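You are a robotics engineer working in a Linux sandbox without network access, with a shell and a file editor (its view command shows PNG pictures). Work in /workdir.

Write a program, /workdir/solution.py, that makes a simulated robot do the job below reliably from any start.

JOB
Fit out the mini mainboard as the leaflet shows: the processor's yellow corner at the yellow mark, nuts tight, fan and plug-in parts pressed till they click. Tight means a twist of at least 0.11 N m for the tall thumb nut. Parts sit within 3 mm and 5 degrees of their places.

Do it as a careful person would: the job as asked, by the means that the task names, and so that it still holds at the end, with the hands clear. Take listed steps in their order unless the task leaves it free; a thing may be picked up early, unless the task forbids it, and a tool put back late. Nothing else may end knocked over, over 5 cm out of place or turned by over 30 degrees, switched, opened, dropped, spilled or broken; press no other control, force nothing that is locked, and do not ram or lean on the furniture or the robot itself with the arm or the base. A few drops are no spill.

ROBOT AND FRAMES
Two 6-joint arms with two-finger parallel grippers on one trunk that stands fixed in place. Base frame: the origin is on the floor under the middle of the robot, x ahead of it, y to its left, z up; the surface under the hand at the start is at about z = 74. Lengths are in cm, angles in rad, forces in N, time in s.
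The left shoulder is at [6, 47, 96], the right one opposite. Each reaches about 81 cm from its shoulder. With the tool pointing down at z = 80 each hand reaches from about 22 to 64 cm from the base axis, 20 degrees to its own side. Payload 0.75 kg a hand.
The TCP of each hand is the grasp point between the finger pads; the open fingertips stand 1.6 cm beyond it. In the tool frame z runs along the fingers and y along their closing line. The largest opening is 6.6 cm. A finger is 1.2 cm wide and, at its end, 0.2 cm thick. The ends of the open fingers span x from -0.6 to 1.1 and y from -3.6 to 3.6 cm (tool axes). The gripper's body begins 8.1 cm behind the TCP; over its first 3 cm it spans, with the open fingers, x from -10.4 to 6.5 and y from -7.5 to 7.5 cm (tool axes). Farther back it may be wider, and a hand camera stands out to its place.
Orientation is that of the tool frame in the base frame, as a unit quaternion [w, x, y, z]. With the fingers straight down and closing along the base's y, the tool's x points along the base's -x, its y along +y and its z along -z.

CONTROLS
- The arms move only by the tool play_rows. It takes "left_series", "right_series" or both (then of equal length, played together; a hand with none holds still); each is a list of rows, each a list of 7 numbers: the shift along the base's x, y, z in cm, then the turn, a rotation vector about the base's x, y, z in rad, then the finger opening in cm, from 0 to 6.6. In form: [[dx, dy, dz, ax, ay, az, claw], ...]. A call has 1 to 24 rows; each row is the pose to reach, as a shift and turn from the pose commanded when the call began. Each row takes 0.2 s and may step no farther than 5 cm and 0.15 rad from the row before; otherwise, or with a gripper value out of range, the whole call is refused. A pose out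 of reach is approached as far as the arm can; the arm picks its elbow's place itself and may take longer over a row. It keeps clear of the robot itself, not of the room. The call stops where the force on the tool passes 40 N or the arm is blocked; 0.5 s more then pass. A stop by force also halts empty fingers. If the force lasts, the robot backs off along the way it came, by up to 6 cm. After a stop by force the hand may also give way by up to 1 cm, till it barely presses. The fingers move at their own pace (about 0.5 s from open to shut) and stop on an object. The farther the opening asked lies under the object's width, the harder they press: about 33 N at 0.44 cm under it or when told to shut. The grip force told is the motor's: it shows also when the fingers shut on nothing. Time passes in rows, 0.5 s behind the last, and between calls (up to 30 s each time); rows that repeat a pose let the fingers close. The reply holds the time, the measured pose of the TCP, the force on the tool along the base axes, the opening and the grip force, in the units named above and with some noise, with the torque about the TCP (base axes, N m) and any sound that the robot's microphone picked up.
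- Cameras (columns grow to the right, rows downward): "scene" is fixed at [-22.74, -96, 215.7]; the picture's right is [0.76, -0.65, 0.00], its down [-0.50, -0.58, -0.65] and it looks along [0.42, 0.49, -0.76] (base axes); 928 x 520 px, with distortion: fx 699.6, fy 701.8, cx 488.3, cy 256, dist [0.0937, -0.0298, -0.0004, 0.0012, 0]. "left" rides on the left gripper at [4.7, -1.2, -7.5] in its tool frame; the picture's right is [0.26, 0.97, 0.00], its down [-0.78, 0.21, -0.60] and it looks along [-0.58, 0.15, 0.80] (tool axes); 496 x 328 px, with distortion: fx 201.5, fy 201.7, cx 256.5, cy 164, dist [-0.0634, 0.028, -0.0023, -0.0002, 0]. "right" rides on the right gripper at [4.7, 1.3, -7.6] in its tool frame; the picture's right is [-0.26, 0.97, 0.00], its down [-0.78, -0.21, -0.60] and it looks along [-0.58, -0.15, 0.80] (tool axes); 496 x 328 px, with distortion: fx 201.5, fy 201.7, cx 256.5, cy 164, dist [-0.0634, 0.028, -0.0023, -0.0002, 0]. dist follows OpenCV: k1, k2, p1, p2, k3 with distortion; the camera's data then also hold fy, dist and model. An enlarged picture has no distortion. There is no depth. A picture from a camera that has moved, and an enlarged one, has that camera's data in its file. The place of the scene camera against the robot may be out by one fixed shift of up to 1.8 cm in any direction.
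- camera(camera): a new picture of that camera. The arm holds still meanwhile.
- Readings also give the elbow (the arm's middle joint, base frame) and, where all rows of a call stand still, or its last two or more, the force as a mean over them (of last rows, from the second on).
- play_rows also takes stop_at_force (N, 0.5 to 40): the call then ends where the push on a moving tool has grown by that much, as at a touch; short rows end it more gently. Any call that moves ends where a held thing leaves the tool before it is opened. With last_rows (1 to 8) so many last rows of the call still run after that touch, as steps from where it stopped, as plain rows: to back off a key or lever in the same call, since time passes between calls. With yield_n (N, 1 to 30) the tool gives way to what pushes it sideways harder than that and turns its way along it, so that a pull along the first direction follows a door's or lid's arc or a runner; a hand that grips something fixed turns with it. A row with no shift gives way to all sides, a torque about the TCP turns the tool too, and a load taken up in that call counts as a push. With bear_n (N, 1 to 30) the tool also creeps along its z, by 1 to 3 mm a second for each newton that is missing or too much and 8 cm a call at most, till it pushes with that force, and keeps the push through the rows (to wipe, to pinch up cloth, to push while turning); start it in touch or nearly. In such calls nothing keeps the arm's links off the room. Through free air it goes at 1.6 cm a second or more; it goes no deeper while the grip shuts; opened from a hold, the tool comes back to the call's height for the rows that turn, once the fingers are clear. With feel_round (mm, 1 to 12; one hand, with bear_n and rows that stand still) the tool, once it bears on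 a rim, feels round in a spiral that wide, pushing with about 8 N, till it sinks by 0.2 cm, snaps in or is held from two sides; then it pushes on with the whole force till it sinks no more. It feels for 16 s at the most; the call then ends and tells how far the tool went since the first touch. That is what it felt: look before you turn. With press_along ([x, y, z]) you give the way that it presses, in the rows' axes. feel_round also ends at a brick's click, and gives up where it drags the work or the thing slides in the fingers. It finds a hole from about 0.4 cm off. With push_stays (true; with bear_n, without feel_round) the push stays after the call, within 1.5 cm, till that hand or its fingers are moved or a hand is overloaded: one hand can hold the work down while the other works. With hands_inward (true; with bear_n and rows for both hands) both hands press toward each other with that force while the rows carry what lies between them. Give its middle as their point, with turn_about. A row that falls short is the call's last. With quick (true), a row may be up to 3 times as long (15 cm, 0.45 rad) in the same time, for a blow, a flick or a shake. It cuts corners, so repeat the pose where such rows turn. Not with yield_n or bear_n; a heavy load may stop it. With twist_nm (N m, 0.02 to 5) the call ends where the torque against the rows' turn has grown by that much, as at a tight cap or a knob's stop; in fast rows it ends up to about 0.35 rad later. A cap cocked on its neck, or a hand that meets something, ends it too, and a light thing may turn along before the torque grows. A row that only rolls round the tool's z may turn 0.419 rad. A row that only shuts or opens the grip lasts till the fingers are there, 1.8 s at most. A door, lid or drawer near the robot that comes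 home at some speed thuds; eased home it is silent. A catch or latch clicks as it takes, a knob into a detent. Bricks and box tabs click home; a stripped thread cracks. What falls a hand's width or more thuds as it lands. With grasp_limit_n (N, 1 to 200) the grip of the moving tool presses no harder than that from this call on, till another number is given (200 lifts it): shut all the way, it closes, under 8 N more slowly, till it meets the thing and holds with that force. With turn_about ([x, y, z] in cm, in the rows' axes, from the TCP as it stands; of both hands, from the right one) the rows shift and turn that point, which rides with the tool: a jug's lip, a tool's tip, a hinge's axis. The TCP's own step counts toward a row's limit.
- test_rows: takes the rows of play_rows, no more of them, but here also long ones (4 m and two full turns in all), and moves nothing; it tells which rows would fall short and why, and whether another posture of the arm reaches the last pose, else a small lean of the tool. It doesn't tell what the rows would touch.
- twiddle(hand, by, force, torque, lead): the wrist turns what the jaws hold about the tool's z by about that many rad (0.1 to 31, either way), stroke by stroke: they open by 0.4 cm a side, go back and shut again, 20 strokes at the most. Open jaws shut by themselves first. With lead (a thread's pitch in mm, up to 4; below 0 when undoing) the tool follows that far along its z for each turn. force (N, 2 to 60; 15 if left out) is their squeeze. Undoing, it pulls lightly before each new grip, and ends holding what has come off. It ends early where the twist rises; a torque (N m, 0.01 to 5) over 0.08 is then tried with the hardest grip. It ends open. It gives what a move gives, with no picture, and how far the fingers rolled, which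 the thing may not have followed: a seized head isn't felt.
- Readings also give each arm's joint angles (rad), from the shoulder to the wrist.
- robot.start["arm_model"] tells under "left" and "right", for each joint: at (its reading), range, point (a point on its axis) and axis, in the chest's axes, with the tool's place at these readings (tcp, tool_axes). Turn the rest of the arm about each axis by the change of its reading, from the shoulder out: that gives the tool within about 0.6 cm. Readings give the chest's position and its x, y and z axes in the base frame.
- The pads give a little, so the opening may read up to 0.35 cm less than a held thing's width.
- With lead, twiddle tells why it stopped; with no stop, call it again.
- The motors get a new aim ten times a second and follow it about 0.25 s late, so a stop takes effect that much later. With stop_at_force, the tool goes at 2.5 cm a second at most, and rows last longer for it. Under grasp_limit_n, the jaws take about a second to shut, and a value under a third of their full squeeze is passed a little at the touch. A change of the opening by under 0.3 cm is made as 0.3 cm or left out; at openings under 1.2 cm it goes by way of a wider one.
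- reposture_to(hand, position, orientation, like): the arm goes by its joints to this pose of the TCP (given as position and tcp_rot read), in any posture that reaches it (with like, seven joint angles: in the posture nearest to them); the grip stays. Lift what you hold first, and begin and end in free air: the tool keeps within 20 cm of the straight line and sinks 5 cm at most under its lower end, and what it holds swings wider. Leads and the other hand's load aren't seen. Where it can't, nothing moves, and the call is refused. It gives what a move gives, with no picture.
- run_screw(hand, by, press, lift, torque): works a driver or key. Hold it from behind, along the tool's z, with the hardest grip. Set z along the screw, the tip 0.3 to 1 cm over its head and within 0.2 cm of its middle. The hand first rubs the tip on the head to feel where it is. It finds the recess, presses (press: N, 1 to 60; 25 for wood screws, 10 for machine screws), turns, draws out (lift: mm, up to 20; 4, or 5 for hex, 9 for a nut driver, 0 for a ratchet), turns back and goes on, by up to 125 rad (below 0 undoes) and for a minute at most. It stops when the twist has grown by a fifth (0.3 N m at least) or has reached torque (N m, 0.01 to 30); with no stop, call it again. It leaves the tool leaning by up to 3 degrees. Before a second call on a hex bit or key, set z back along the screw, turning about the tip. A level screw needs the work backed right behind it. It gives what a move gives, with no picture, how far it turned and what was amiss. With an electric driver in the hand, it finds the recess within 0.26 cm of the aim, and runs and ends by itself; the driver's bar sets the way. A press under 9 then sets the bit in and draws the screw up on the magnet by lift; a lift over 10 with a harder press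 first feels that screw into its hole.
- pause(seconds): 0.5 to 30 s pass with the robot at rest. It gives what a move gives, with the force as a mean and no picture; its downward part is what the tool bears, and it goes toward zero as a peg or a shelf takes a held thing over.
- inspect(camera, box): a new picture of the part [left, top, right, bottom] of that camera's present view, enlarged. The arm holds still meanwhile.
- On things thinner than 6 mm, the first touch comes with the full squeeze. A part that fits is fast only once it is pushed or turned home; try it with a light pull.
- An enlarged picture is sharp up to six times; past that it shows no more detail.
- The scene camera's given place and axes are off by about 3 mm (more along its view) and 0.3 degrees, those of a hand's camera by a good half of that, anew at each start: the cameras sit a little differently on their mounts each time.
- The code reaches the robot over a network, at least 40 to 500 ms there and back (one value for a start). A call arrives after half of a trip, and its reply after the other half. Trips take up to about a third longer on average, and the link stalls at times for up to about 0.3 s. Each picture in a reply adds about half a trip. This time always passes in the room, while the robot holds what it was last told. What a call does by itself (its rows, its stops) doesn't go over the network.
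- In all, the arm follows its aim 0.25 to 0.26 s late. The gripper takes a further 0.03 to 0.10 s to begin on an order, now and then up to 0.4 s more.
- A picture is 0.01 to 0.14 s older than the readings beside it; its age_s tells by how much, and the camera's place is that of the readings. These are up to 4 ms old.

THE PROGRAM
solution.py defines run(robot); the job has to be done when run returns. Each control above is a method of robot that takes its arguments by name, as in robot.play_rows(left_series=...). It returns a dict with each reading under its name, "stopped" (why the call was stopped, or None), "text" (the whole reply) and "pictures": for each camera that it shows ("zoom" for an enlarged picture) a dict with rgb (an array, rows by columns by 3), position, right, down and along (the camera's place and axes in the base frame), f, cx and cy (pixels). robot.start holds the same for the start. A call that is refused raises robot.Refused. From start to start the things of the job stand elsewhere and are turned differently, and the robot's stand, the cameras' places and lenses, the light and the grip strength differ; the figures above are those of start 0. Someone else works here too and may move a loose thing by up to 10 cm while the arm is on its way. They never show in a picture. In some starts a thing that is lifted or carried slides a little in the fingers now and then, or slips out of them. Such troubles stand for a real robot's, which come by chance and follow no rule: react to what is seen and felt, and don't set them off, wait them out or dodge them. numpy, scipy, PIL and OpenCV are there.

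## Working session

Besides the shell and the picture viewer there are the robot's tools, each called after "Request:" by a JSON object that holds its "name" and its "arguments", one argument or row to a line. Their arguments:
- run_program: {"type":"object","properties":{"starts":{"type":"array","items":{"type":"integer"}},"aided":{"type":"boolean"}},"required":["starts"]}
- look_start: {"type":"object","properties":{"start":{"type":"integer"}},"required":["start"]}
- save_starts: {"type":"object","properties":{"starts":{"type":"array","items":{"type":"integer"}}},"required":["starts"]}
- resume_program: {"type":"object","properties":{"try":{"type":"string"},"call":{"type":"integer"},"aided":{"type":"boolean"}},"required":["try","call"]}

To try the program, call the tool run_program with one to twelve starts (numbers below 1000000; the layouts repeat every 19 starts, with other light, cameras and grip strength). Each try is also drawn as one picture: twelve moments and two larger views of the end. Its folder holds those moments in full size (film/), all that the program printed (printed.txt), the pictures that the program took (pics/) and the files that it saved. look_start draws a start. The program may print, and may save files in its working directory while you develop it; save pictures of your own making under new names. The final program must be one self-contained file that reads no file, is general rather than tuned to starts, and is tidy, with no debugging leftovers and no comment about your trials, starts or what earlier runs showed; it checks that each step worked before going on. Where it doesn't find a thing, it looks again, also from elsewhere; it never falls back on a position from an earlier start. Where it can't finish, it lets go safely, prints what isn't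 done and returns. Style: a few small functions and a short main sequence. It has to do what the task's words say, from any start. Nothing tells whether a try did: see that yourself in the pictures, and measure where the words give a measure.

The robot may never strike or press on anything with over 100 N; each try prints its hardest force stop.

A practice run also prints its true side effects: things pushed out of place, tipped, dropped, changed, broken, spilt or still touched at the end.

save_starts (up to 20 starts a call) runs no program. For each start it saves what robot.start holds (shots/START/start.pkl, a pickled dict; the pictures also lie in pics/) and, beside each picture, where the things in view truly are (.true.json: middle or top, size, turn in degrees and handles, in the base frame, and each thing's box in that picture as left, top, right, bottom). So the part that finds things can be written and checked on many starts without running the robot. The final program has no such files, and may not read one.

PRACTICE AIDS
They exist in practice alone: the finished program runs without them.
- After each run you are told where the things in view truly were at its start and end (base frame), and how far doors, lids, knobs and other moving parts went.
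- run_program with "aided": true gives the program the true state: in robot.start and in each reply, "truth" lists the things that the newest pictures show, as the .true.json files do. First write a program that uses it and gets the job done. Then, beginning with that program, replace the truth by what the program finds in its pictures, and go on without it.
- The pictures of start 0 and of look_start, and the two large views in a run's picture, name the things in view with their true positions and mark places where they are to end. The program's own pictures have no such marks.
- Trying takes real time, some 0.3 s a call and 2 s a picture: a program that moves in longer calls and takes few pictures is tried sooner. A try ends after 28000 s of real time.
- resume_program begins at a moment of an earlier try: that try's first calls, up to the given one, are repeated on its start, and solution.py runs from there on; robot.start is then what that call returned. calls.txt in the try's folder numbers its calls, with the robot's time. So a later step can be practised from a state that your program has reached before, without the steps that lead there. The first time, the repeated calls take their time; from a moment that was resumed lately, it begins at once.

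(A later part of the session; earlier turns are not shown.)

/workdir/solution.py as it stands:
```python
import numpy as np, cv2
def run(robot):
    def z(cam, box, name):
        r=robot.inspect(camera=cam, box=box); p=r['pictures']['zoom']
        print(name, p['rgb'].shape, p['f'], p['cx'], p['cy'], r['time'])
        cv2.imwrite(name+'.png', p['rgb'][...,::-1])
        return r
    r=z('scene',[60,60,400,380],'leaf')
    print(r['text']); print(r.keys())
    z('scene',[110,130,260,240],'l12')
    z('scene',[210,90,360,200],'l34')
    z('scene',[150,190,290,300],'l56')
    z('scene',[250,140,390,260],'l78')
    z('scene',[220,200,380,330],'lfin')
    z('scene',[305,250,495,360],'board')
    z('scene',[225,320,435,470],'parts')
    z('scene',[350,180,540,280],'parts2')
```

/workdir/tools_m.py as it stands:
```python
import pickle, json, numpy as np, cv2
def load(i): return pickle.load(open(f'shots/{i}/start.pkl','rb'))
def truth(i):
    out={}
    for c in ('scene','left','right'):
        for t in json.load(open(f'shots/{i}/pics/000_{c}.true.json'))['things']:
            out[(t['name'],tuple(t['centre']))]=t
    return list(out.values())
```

Request:
{"name": "run_program", "arguments": {
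  "starts": [3]
}}

```text
start 3: the program crashed; ended at 0 s after 1 calls; force stops 0; side effects: none; picture: runs/003_start3/film.png
truly, at the start (base frame, cm): green mainboard middle [37.5, -0.7, 76.0], turned -84.0 degrees; processor middle [31.1, 18.0, 75.7], turned -71.0 degrees; low cooler middle [41.1, 16.9, 75.5], turned -9.0 degrees; orange spacer middle [24.9, 1.3, 74.6], turned -104.0 degrees; orange spacer middle [24.1, 10.8, 74.6], turned -150.0 degrees; orange spacer middle [31.9, 24.6, 74.6], turned -136.0 degrees; orange spacer middle [29.9, 28.7, 74.6], turned -167.0 degrees; tall thumb nut middle [43.4, -16.9, 75.0], turned -93.0 degrees; tall thumb nut middle [46.2, -22.1, 76.4], turned -90.0 degrees; tall thumb nut middle [52.0, -28.8, 75.0], turned 164.0 degrees; tall thumb nut middle [57.8, -34.0, 75.0], turned 10.0 degrees; red memory module middle [32.8, -16.2, 76.2], turned -86.0 degrees; red memory module middle [33.0, -20.3, 76.2], turned -86.0 degrees; small fan middle [41.8, 27.0, 74.6], turned -61.0 degrees; blue drive middle [28.2, -37.5, 74.6], turned -7.0 degrees; gold heat sink middle [53.8, -38.9, 74.8], turned -92.0 degrees
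truly, at the end (base frame, cm): green mainboard middle [37.5, -0.7, 76.0], turned -84.0 degrees; processor middle [31.1, 18.0, 75.7], turned -71.0 degrees; low cooler middle [41.1, 16.9, 75.5], turned -9.0 degrees; orange spacer middle [24.9, 1.3, 74.6], turned -104.0 degrees; orange spacer middle [24.1, 10.8, 74.6], turned -150.0 degrees; orange spacer middle [31.9, 24.6, 74.6], turned -136.0 degrees; orange spacer middle [29.9, 28.7, 74.6], turned -167.0 degrees; tall thumb nut middle [43.4, -16.9, 75.0], turned -93.0 degrees; tall thumb nut middle [46.2, -22.1, 76.4], turned -90.0 degrees; tall thumb nut middle [52.0, -28.8, 75.0], turned 164.0 degrees; tall thumb nut middle [57.8, -34.0, 75.0], turned 10.0 degrees; red memory module middle [32.8, -16.2, 76.2], turned -86.0 degrees; red memory module middle [33.0, -20.3, 76.2], turned -86.0 degrees; small fan middle [41.8, 27.0, 74.6], turned -61.0 degrees; blue drive middle [28.2, -37.5, 74.6], turned -7.0 degrees; gold heat sink middle [53.8, -38.9, 74.8], turned -92.0 degrees
Traceback (most recent call last):
  File "solution.py", line 8, in run
    r=z('scene',[60,60,400,380],'leaf')
  File "solution.py", line 5, in z
    print(name, p['rgb'].shape, p['f'], p['cx'], p['cy'], r['time'])
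                                                          ~^^^^^^^^
KeyError: 'time'
```

```bash
cd /workdir; sed -i "s/, r\['time'\])/)/" solution.py
```

```text
(no output)
```

Request:
{"name": "run_program", "arguments": {
  "starts": [3]
}}

```text
start 3: the program ran to its end; ended at 1 s after 9 calls; force stops 0; side effects: none; picture: runs/004_start3/film.png
truly, at the start (base frame, cm): green mainboard middle [37.5, -0.7, 76.0], turned -84.0 degrees; processor middle [31.1, 18.0, 75.7], turned -71.0 degrees; low cooler middle [41.1, 16.9, 75.5], turned -9.0 degrees; orange spacer middle [24.9, 1.3, 74.6], turned -104.0 degrees; orange spacer middle [24.1, 10.8, 74.6], turned -150.0 degrees; orange spacer middle [31.9, 24.6, 74.6], turned -136.0 degrees; orange spacer middle [29.9, 28.7, 74.6], turned -167.0 degrees; tall thumb nut middle [43.4, -16.9, 75.0], turned -93.0 degrees; tall thumb nut middle [46.2, -22.1, 76.4], turned -90.0 degrees; tall thumb nut middle [52.0, -28.8, 75.0], turned 164.0 degrees; tall thumb nut middle [57.8, -34.0, 75.0], turned 10.0 degrees; red memory module middle [32.8, -16.2, 76.2], turned -86.0 degrees; red memory module middle [33.0, -20.3, 76.2], turned -86.0 degrees; small fan middle [41.8, 27.0, 74.6], turned -61.0 degrees; blue drive middle [28.2, -37.5, 74.6], turned -7.0 degrees; gold heat sink middle [53.8, -38.9, 74.8], turned -92.0 degrees
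truly, at the end (base frame, cm): green mainboard middle [37.5, -0.7, 76.0], turned -84.0 degrees; processor middle [31.1, 18.0, 75.7], turned -71.0 degrees; low cooler middle [41.1, 16.9, 75.5], turned -9.0 degrees; orange spacer middle [24.9, 1.3, 74.6], turned -104.0 degrees; orange spacer middle [24.1, 10.8, 74.6], turned -150.0 degrees; orange spacer middle [31.9, 24.6, 74.6], turned -136.0 degrees; orange spacer middle [29.9, 28.7, 74.6], turned -167.0 degrees; tall thumb nut middle [43.4, -16.9, 75.0], turned -93.0 degrees; tall thumb nut middle [46.2, -22.1, 76.4], turned -90.0 degrees; tall thumb nut middle [52.0, -28.8, 75.0], turned 164.0 degrees; tall thumb nut middle [57.8, -34.0, 75.0], turned 10.0 degrees; red memory module middle [32.8, -16.2, 76.2], turned -86.0 degrees; red memory module middle [33.0, -20.3, 76.2], turned -86.0 degrees; small fan middle [41.8, 27.0, 74.6], turned -61.0 degrees; blue drive middle [28.2, -37.5, 74.6], turned -7.0 degrees; gold heat sink middle [53.8, -38.9, 74.8], turned -92.0 degrees
leaf (518, 928, 3) 1144.5 775.4 316.8
1.64 times; it has an f, cx and cy of its own
dict_keys(['stopped', 'text', '1.64 times; it has an f, cx and cy of its own', 'pictures'])
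l12 (518, 928, 3) 3338.8 1885.9 592.4
l34 (518, 928, 3) 3321.3 1418.2 779.4
l56 (518, 928, 3) 3331.3 1723.9 310.9
l78 (518, 928, 3) 3043.4 1190.5 500.9
lfin (518, 928, 3) 2806.6 1212.6 223.2
board (518, 928, 3) 3313.8 879.9 28.1
parts (518, 928, 3) 2443.4 1010.9 -220.5
parts2 (518, 928, 3) 3425.3 675.0 385.7
```

View /workdir/runs/004_start3/leaf.png

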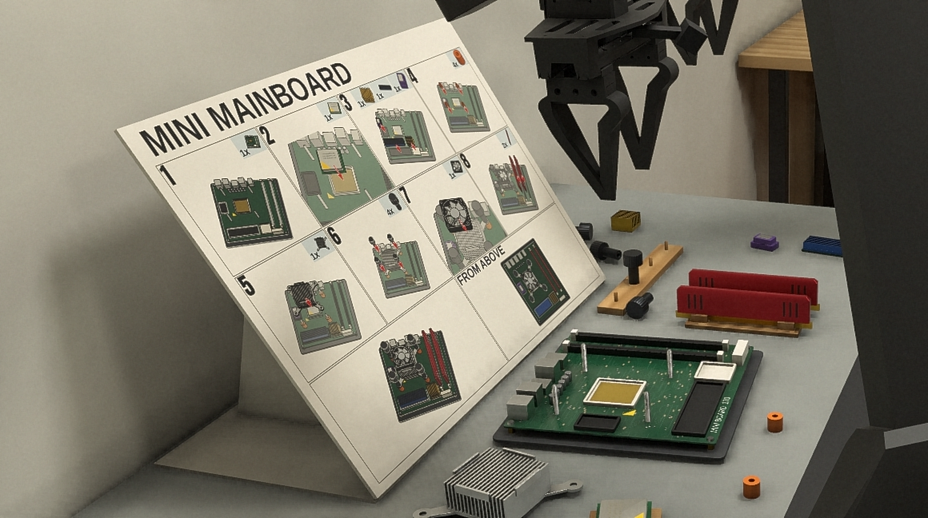

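```bash
cd /workdir/runs/004_start3; ls . pics; python3 -c "
import cv2,numpy as np
a=[cv2.imread(n+'.png') for n in ['l12','l34','l56','l78']]
cv2.imwrite('/workdir/tmp/a.png',np.vstack([np.hstack(a[:2]),np.hstack(a[2:])]))
a=[cv2.imread(n+'.png') for n in ['lfin','board','parts','parts2']]
cv2.imwrite('/workdir/tmp/b.png',np.vstack([np.hstack(a[:2]),np.hstack(a[2:])]))
"
```

```text
.:
board.png
calls.txt
film
film.png
l12.png
l34.png
l56.png
l78.png
leaf.png
lfin.png
parts.png
parts2.png
pics
printed.txt
solution.py

pics:
000_left.json
000_left.png
000_right.json
000_right.png
000_scene.json
000_scene.png
001_zoom.json
001_zoom.png
002_zoom.json
002_zoom.png
003_zoom.json
003_zoom.png
004_zoom.json
004_zoom.png
005_zoom.json
005_zoom.png
006_zoom.json
006_zoom.png
007_zoom.json
007_zoom.png
008_zoom.json
008_zoom.png
009_zoom.json
009_zoom.png
```

View /workdir/tmp/a.png

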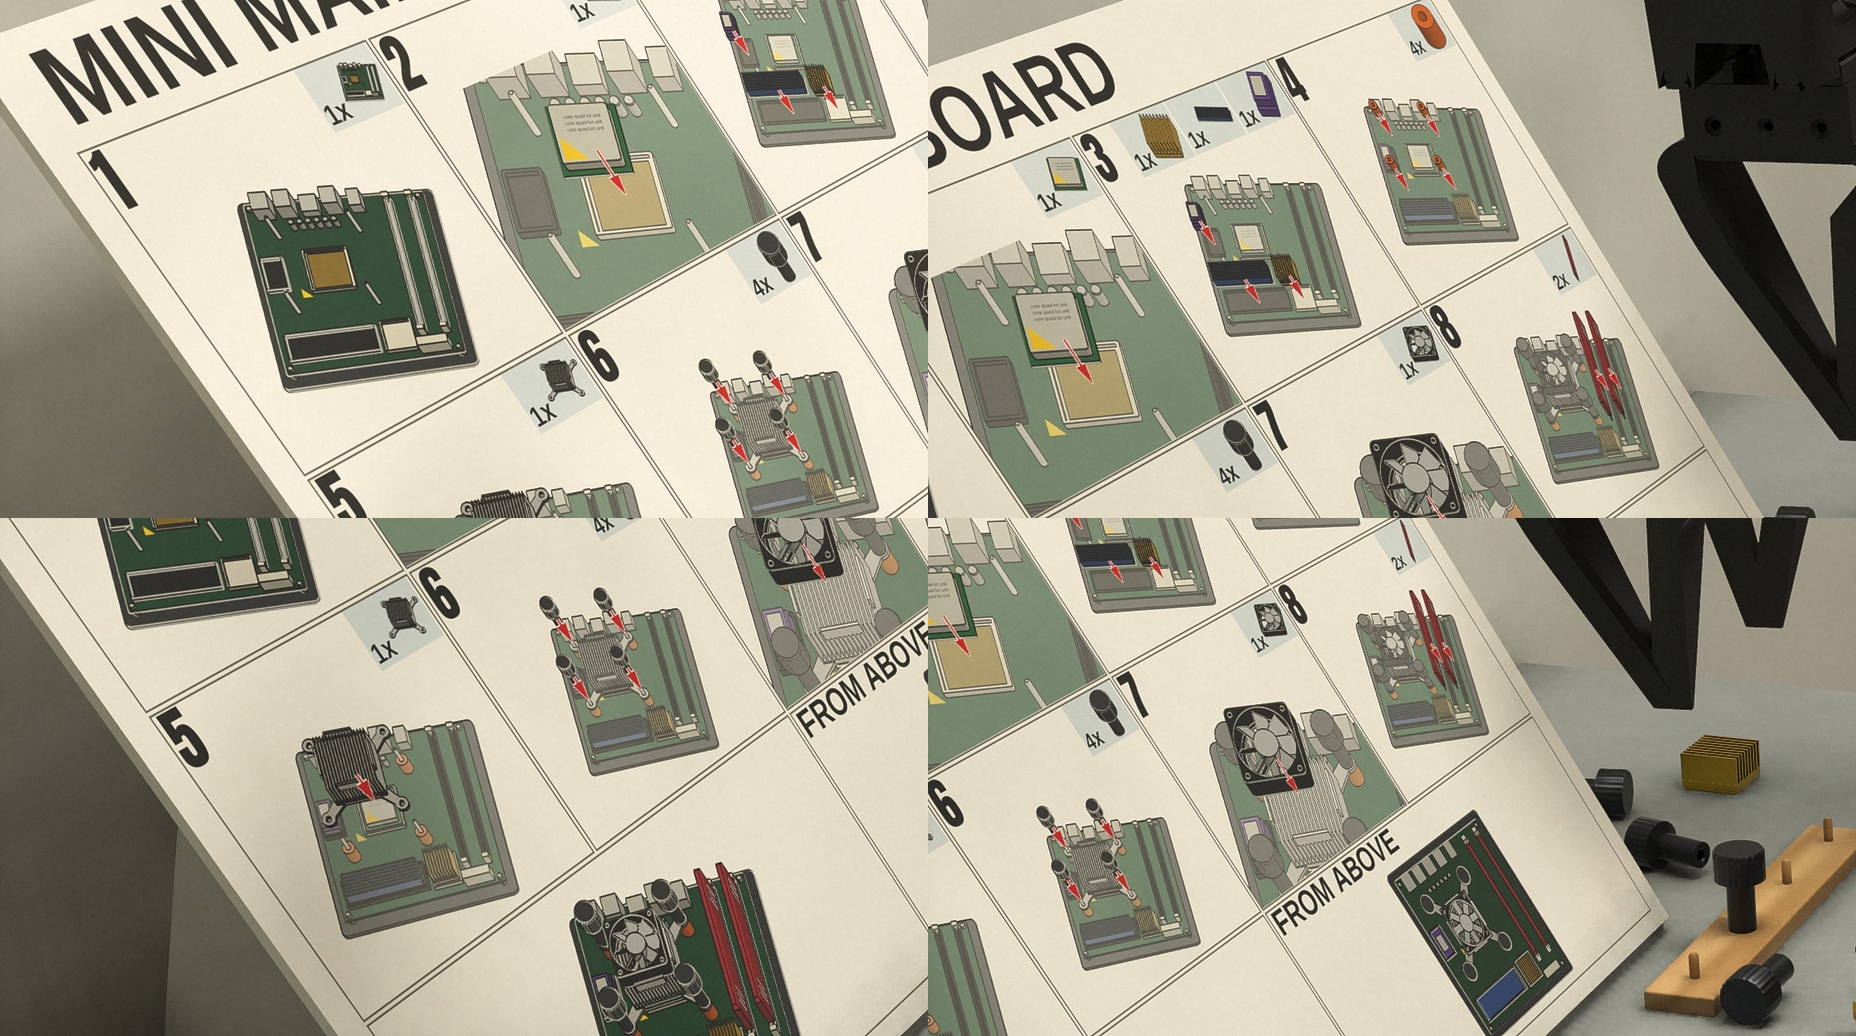

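View /workdir/tmp/b.png

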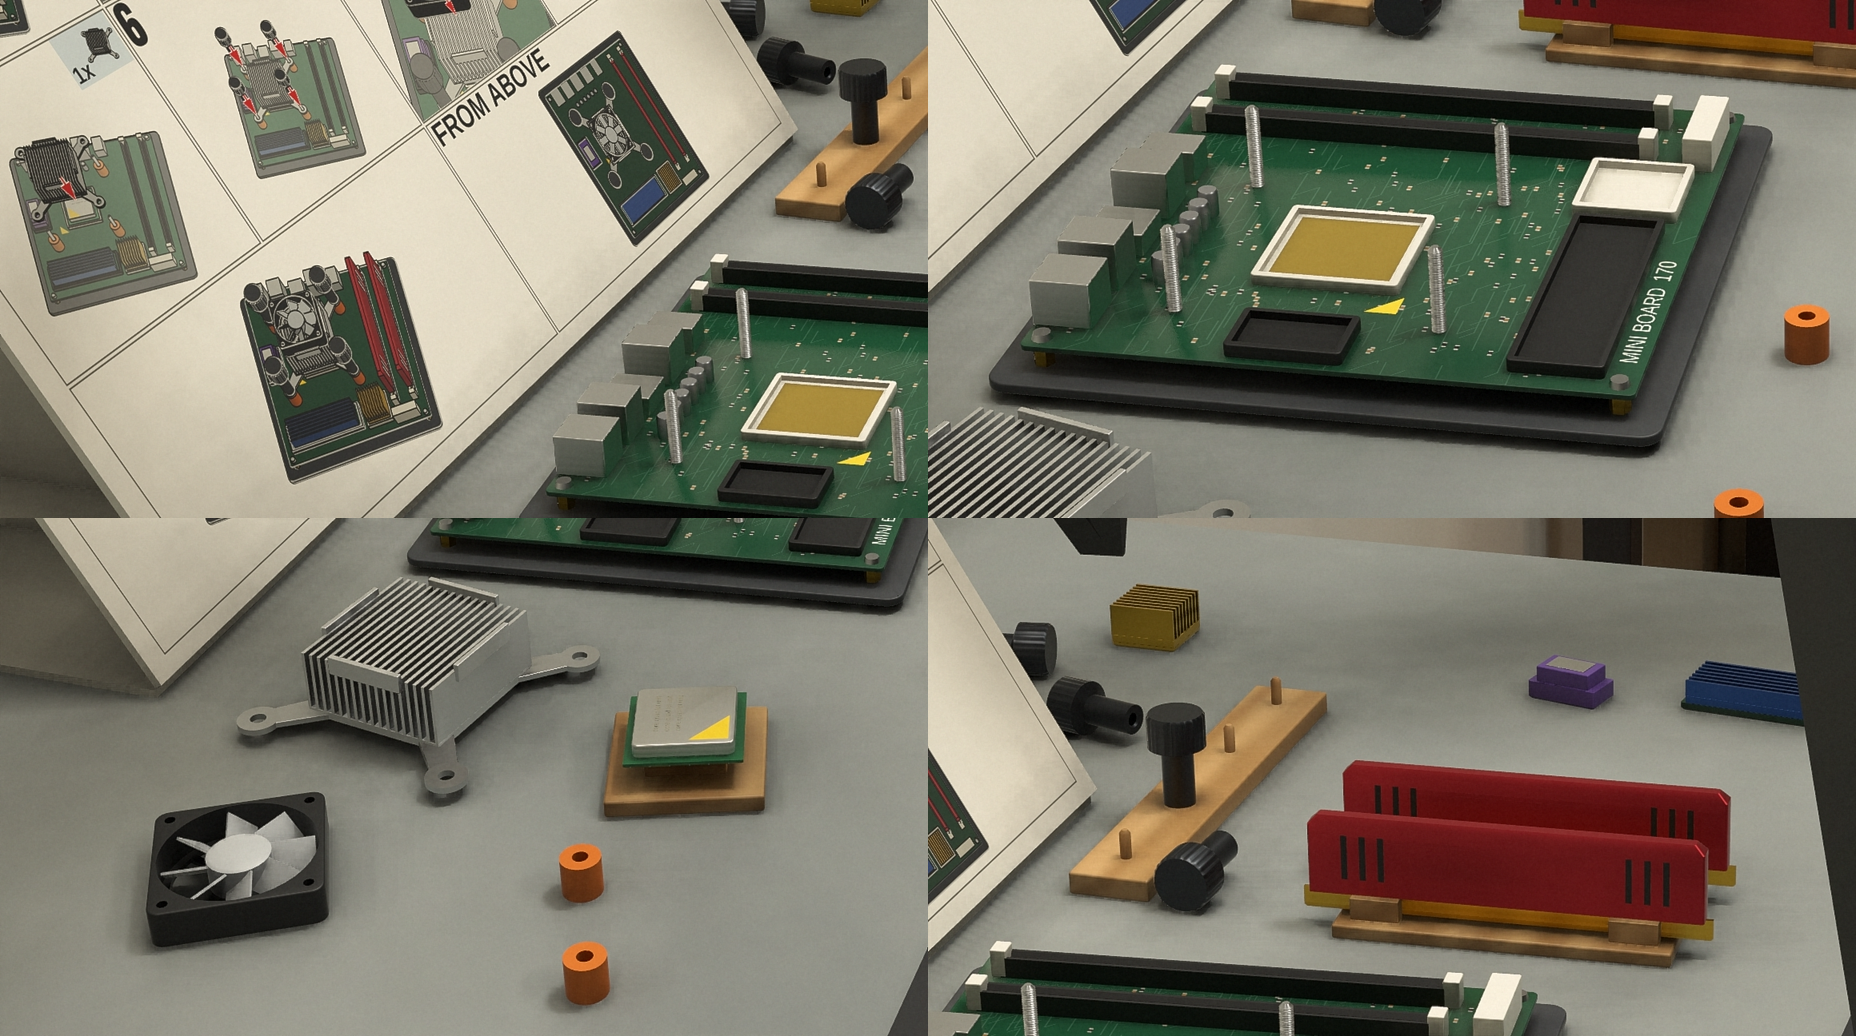

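```bash
cd /workdir
python3 -c "
from tools_m import *
import matplotlib
" 2>&1 | tail -1; pip list 2>/dev/null | head -50; python3 -c "
from tools_m import *
S={'L':np.array([6,47]),'R':np.array([6,-47])}
ims=[]
for i in range(19):
    T=truth(i); s=''
    im=np.full((330,600,3),255,np.uint8)
    P=lambda x,y:(int(300-y*5),int(330-(x-15)*5))
    for k,c in S.items(): cv2.circle(im,P(*c),int(60*5),(200,200,255),1)
    for t in T:
        c=np.array(t['centre'][:2]); d={k:np.linalg.norm(c-v) for k,v in S.items()}; k=min(d,key=d.get)
        n=t['name'].split()[-1][:4] if 'module' not in t['name'] else t['name'].split()[1][:3]
        if n=='main': s+=f'board {c} yaw {t[\"yaw\"]} L{d[\"L\"]:.0f} R{d[\"R\"]:.0f} | '
        else: s+=f'{n}{k}{d[k]:.0f}'+(f'(t{t[\"tilt\"]},z{t[\"centre\"][2]})' if t['tilt'] not in (0,90) or (n=='nut' and t['centre'][2]!=75.0) else '')+' '
        a=np.radians(t['yaw']); R=np.array([[np.cos(a),-np.sin(a)],[np.sin(a),np.cos(a)]])
        q=(np.array([[-1,-1],[1,-1],[1,1],[-1,1]])*np.array(t['size'][:2])/2)@R.T+c
        col={'main':(0,130,0),'nut':(0,0,0),'spac':(0,120,255),'mem':(0,0,200),'driv':(200,0,0),'sink':(0,170,200),'rad':(200,0,200)}.get(n,(120,120,120))
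        cv2.polylines(im,[np.array([P(*p) for p in q])],True,col,1)
    cv2.putText(im,str(i),(5,25),0,.8,(0,0,0),2); cv2.rectangle(im,(0,0),(599,329),(0,0,0))
    ims.append(cv2.resize(im,(480,264),interpolation=cv2.INTER_AREA))
    print(i,s)
ims.append(ims[0]*0)
cv2.imwrite('tmp/a.png',np.vstack([np.hstack(ims[j:j+4]) for j in range(0,20,4)]))
"
```

```text
ModuleNotFoundError: No module named 'matplotlib'
0 board [45.4 -2.4] yaw -87.0 L63 R60 | procL46 coolL50 spacL57 spacL51 spacL47 spacL48 nutR63 nutR53 nutR51(t100,z75.3) nutR65 memR43 memR41 fanL38 drivR36 sinkR46 
1 board [42.7  7.2] yaw 1.0 L54 R65 | procL44 coolL44 spacL32 spacL55 spacL28 spacL34 nutR56 nutR54(t90,z75.8) nutR58 nutR61 memR51 memR47 fanL34 drivR45 sinkR37 
2 board [52.6  6. ] yaw -93.0 L62 R71 | procL42 coolL53 spacL41 spacL61 spacL37 spacL54 nutR66(t100,z75.3) nutR65(t0,z76.4) nutR58 nutR53 memR58 memR55 fanL48 drivR47 sinkL47 
3 board [37.5 -0.7] yaw -84.0 L57 R56 | procL38 coolL46 spacL49 spacL40 spacL34 spacL30 nutR48 nutR47(t0,z76.4) nutR49 nutR53 memR41 memR38 fanL41 drivR24 sinkR48 
4 board [40.8  2.9] yaw -92.0 L56 R61 | procL37 coolL48 spacL42 spacL31 spacL57 spacL44 nutR55 nutR54(t100,z75.3) nutR67 nutR47 memR48 memR44 fanL34 drivR35 sinkR34 
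5 board [48.6 -1.4] yaw -90.0 L64 R62 | procL46 coolL55 spacL47 spacL45 spacL39 nutR58(t0,z76.4) nutR53 nutR50(t78,z74.9) nutR49 memR45 memR43 fanL44 drivR34 sinkR62 radR37 
6 board [42.4  6. ] yaw -94.0 L55 R64 | procL32 coolL42 spacL29 spacL45 spacL38 spacL29 nutR57 nutR51 nutR46 nutR36 memR51 memR48 fanL27 drivR37 sinkR38 
7 board [34.7  5.3] yaw 0.0 L51 R60 | procL38 coolL46 spacL57 spacL26 spacL43 spacL34 nutR64 nutR58 nutR63 nutR69 memR48 memR45 fanL44 drivR62 sinkR49 
8 board [46.  1.] yaw -90.0 L61 R62 | procL44 coolL34 spacL53 spacL56 spacL53 spacL60 nutR56 nutR53(t90,z75.8) nutR42 nutR58 memR51 memR48 fanL40 drivR67 sinkR40 
9 board [47.7  3.3] yaw -91.0 L60 R65 | procL43 coolL49 spacL34 spacL41 spacL32 spacL60 nutR57 nutR57(t0,z76.4) nutR53(t65,z75.2) nutR61 memR46 memR43 fanL50 drivR41 sinkL52 
10 board [ 35.3 -11.1] yaw -94.0 L65 R46 | procL49 coolL52 spacL37 spacR62 spacL43 nutR46(t78,z74.9) nutR41(t66,z75.2) nutR42(t90,z75.8) nutR38 memR34 memR32 fanL32 drivR20 sinkR32 radR33 
11 board [43.3 -4.1] yaw -88.0 L63 R57 | procL41 coolL50 spacL50 spacL45 spacL57 nutR54(t0,z76.4) nutR50(t90,z75.8) nutR52 nutR42 memR43 memR39 fanL30 drivR35 sinkR60 radR59 
12 board [ 44.7 -11.4] yaw -89.0 L70 R53 | procL56 coolL61 spacL59 spacL47 spacL53 nutR53(t90,z75.8) nutR52(t0,z76.4) nutR44 nutR37 memR42 memR40 fanL52 drivR61 sinkR38 radR37 
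13 board [40.8  6.1] yaw -91.0 L54 R63 | procL32 coolL43 spacL36 spacL28 spacL33 spacL52 nutR60(t0,z76.4) nutR56 nutR68 nutR57 memR48 memR45 fanL41 drivR33 sinkR37 
14 board [43.   0.4] yaw -94.0 L60 R60 | procL42 coolL52 spacL39 spacL28 spacL34 spacL43 nutR53(t78,z74.9) nutR46 nutR50(t0,z76.4) nutR42 memR41 memR39 fanL46 drivR64 sinkR35 
15 board [53.4  0.7] yaw -89.0 L66 R67 | procL49 coolL55 spacL54 spacL52 spacL40 spacL44 nutR62 nutR60(t0,z76.4) nutR44 nutR55 memR55 memR53 fanL58 drivR67 sinkR51 
16 board [42.2 -7. ] yaw -90.0 L65 R54 | procL48 coolL53 spacL40 spacL30 spacL57 spacL48 nutR49 nutR48(t78,z74.9) nutR52 nutR42 memR38 memR36 fanL47 drivR34 sinkR39 
17 board [42.   7.2] yaw -92.0 L54 R65 | procL35 coolL44 spacL29 spacL31 spacL52 spacL36 nutR58 nutR59(t78,z75.7) nutR56(t78,z75.7) nutR52(t0,z76.4) memR52 memR49 fanL41 drivR36 sinkR42 
18 board [47.  -3.1] yaw -81.0 L65 R60 | procL44 coolL50 spacL39 spacL32 spacL38 spacL47 nutR58(t0,z76.4) nutR47 nutR64 nutR65 memR47 memR45 fanL55 drivR38 sinkR38 
```

View /workdir/tmp/a.png

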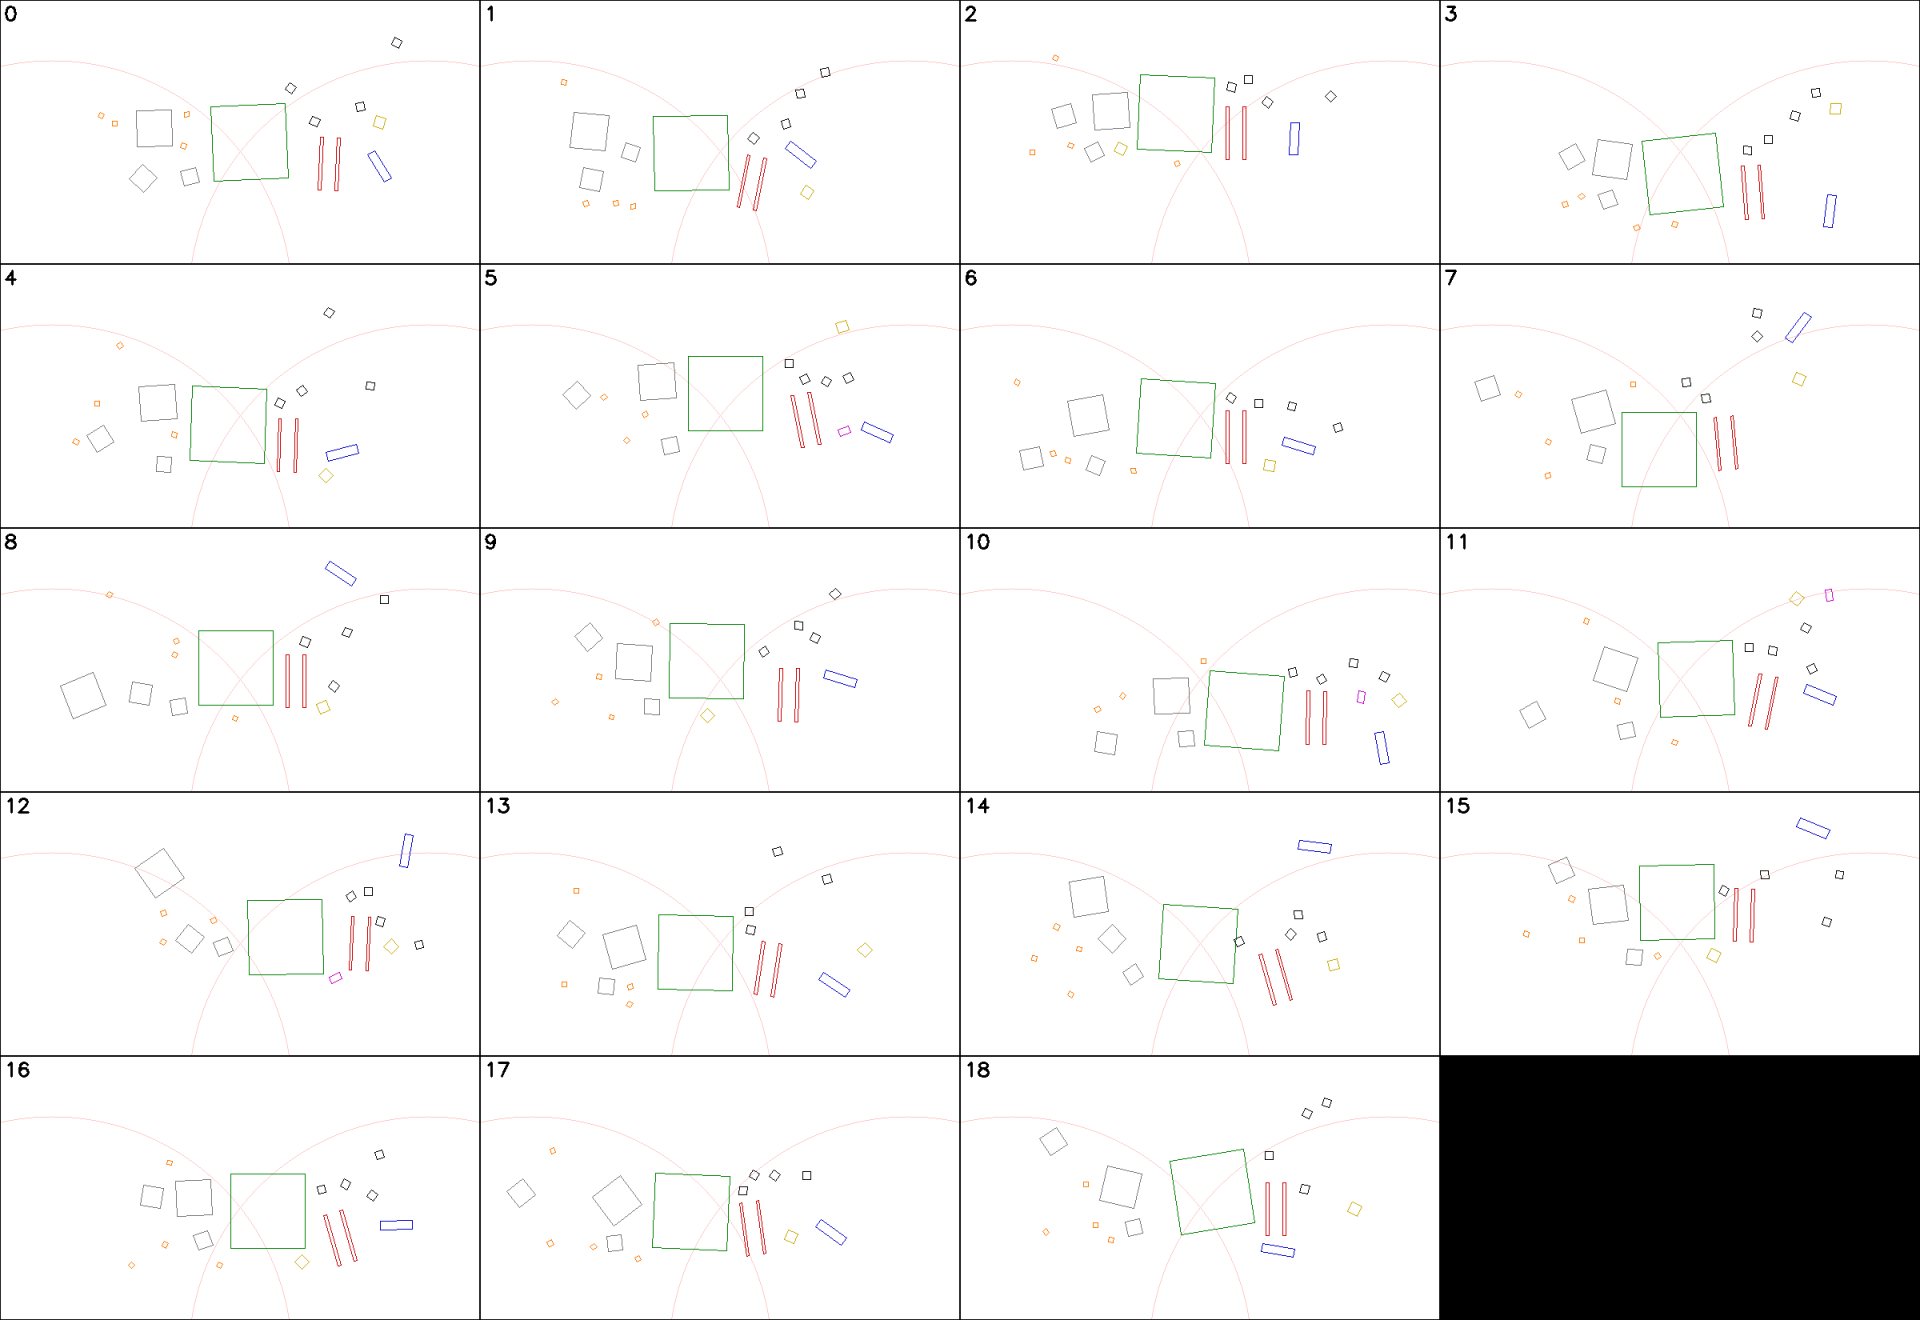

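```bash
cd /workdir
cat > solution.py <<'E'
import numpy as np, cv2, time
from scipy.spatial.transform import Rotation as Ro
def Rq(q): return Ro.from_quat([q[1],q[2],q[3],q[0]]).as_matrix()
DOWN=np.diag([-1.,1,-1])
def run(robot):
    s=robot.start
    cp=np.array(s['left_position']); cR=Rq(s['left_tcp_rot'])
    def go(p,R,w=6.6,hold=0):
        nonlocal cp,cR
        d=np.array(p)-cp; a=Ro.from_matrix(R@cR.T).as_rotvec()
        n=int(max(1,np.ceil(np.linalg.norm(d)/3),np.ceil(np.linalg.norm(a)/.12)))
        rows=[[*(d*k/n),*(a*k/n),w] for k in range(1,n+1)]
        rows+=[rows[-1]]*hold
        t=time.time()
        r=robot.play_rows(left_series=rows)
        cp=np.array(p,float); cR=R
        print('t',r['time'],'real',round(time.time()-t,2),'cmd',cp.round(2),'err',(np.array(r['left_position'])-cp).round(2),np.degrees(Ro.from_matrix(Rq(r['left_tcp_rot'])@R.T).as_rotvec()).round(1),'F',r['left_force'],r['stopped'],list(r['pictures']))
        return r
    r=go([34,4,92],DOWN)
    print(r['text']); print(r.keys())
    t=time.time(); r=robot.camera(camera='left'); print(time.time()-t, r['text'], r.keys())
    t=time.time(); r=robot.inspect(camera='left',box=[124,40,372,204]); print(time.time()-t, r['text'],{k:(v if k!='rgb' else v.shape) for k,v in r['pictures']['zoom'].items()})
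    r=go([37,3,83],DOWN)
    robot.camera(camera='left')
    robot.inspect(camera='left',box=[160,80,360,212])
    for k in range(12): go(cp+[0.1,0,0],DOWN)
    for k in range(12): go(cp+[-0.1,0,0],DOWN)
    for k in range(8): go(cp+[0,0.1,0],DOWN)
    for k in range(12): go(cp+[0,0,0.1],DOWN)
    for k in range(12): go(cp+[0,0,-0.1],DOWN)
    r=robot.pause(seconds=2); print(r['text'])
    go(cp,DOWN,0,3)
    robot.camera(camera='left')
    robot.inspect(camera='left',box=[160,80,360,212])
    print(robot.test_rows(left_series=[[20,0,0,0,0,0,6.6]]))
E
```

```text
(no output)
```

Request:
{"name": "run_program", "arguments": {
  "starts": [3]
}}

```text
start 3: the program ran to its end; ended at 50 s after 67 calls; force stops 0; side effects: none; picture: runs/005_start3/film.png
truly, at the start (base frame, cm): green mainboard middle [37.5, -0.7, 76.0], turned -84.0 degrees; processor middle [31.1, 18.0, 75.7], turned -71.0 degrees; low cooler middle [41.1, 16.9, 75.5], turned -9.0 degrees; orange spacer middle [24.9, 1.3, 74.6], turned -104.0 degrees; orange spacer middle [24.1, 10.8, 74.6], turned -150.0 degrees; orange spacer middle [31.9, 24.6, 74.6], turned -136.0 degrees; orange spacer middle [29.9, 28.7, 74.6], turned -167.0 degrees; tall thumb nut middle [43.4, -16.9, 75.0], turned -93.0 degrees; tall thumb nut middle [46.2, -22.1, 76.4], turned -90.0 degrees; tall thumb nut middle [52.0, -28.8, 75.0], turned 164.0 degrees; tall thumb nut middle [57.8, -34.0, 75.0], turned 10.0 degrees; red memory module middle [32.8, -16.2, 76.2], turned -86.0 degrees; red memory module middle [33.0, -20.3, 76.2], turned -86.0 degrees; small fan middle [41.8, 27.0, 74.6], turned -61.0 degrees; blue drive middle [28.2, -37.5, 74.6], turned -7.0 degrees; gold heat sink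 middle [53.8, -38.9, 74.8], turned -92.0 degrees
truly, at the end (base frame, cm): green mainboard middle [37.5, -0.7, 76.0], turned -84.0 degrees; processor middle [31.1, 18.0, 75.7], turned -71.0 degrees; low cooler middle [41.1, 16.9, 75.5], turned -9.0 degrees; orange spacer middle [24.9, 1.3, 74.6], turned -104.0 degrees; orange spacer middle [24.1, 10.8, 74.6], turned -150.0 degrees; orange spacer middle [31.9, 24.6, 74.6], turned -136.0 degrees; orange spacer middle [29.9, 28.7, 74.6], turned -167.0 degrees; tall thumb nut middle [43.4, -16.9, 75.0], turned -93.0 degrees; tall thumb nut middle [46.2, -22.1, 76.4], turned -90.0 degrees; tall thumb nut middle [52.0, -28.8, 75.0], turned 164.0 degrees; tall thumb nut middle [57.8, -34.0, 75.0], turned 10.0 degrees; red memory module middle [32.8, -16.2, 76.2], turned -86.0 degrees; red memory module middle [33.0, -20.3, 76.2], turned -86.0 degrees; small fan middle [41.8, 27.0, 74.6], turned -61.0 degrees; blue drive middle [28.2, -37.5, 74.6], turned -7.0 degrees; gold heat sink middle [53.8, -38.9, 74.8], turned -92.0 degrees
 cmd [37.   3.8 84.1] err [-0.5   0.49 -1.19] [ 1.3  0.9 -0.1] F [-0.6, 1.1, -0.9] None []
t 38.0 real 1.41 cmd [37.   3.8 84. ] err [-0.48  0.49 -1.06] [ 1.1  0.9 -0.1] F [-1.1, 0.2, -1.8] None []
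t 38.7 real 0.46 cmd [37.   3.8 83.9] err [-0.42  0.4  -0.95] [ 1.   0.7 -0.1] F [1.2, -1.7, -1.0] None []
t 39.5 real 0.49 cmd [37.   3.8 83.8] err [-0.39  0.37 -0.83] [ 0.9  0.7 -0.1] F [0.9, -0.4, -0.4] None []
t 40.2 real 0.57 cmd [37.   3.8 83.7] err [-0.38  0.35 -0.72] [ 0.8  0.6 -0.1] F [0.8, -1.5, -1.3] None []
t 41.0 real 0.56 cmd [37.   3.8 83.6] err [-0.35  0.32 -0.62] [ 0.8  0.6 -0.1] F [0.2, -0.3, 0.0] None []
t 41.8 real 0.61 cmd [37.   3.8 83.5] err [-0.31  0.28 -0.5 ] [ 0.6  0.3 -0.1] F [0.3, -2.7, 0.3] None []
t 42.5 real 0.59 cmd [37.   3.8 83.4] err [-0.29  0.27 -0.39] [ 0.5  0.3 -0.1] F [0.1, -0.4, 0.5] None []
t 43.3 real 1.27 cmd [37.   3.8 83.3] err [-0.27  0.24 -0.29] [ 0.5  0.3 -0.1] F [0.4, -0.7, -0.2] None []
t 44.0 real 0.55 cmd [37.   3.8 83.2] err [-0.25  0.23 -0.17] [ 0.3  0.3 -0.1] F [-0.7, 0.8, -0.8] None []
t 44.8 real 0.45 cmd [37.   3.8 83.1] err [-0.2   0.13 -0.1 ] [ 0.1  0.1 -0.1] F [1.5, -1.6, 0.4] None []
t 45.6 real 0.53 cmd [37.   3.8 83. ] err [-0.16  0.08  0.  ] [ 0.   0.  -0.1] F [0.4, -0.6, 0.3] None []
time: 48.2
left_position: [36.83, 3.9, 82.97]
left_tcp_rot: [0.0, 0.001, 1.0, 0.0]
left_force: [0.5, -0.8, 0.4]
left_mean force: [0.39, -0.86, 0.55]
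left_torque: [0.05, 0.02, 0.03]
left_width: 6.59
left_grasp_force: 0.1
left_joint angles: [0.949, 0.761, 0.0, 1.175, 0.002, 1.208, 0.948]
left_elbow: [20.51, 26.69, 113.58]
right_position: [40.84, -28.84, 98.01]
right_tcp_rot: [-0.01, 0.0, 1.0, -0.004]
right_force: [0.1, -0.5, 0.7]
right_mean force: [-0.05, -0.01, -0.01]
right_torque: [-0.02, -0.04, -0.02]
right_width: 6.59
right_grasp_force: 0.1
right_joint angles: [0.48, 0.155, 0.0, 1.642, 0.002, 1.367, 0.476]
right_elbow: [15.3, -42.2, 124.7]
chest position: [-0.01, -0.01, 95.99]
chest axes: [[1.0, 0.0, 0.0], [0.0, 1.0, 0.0], [0.0, 0.0, 1.0]]
t 49.9 real 1.81 cmd [37.   3.8 83. ] err [-0.13  0.08 -0.07] [-0.1 -0.1 -0.1] F [1.7, -1.5, -0.1] None []
{'stopped': None, 'text': 'left hand would fall short: row 1 (row 1: joint 2 at its end (1 is at the shoulder); short by 8.6 cm and 0.0 rad; no clear posture reaches the last pose from here)', 'left hand would fall short': 'row 1 (row 1: joint 2 at its end (1 is at the shoulder); short by 8.6 cm and 0.0 rad; no clear posture reaches the last pose from here)', 'pictures': {}}
```

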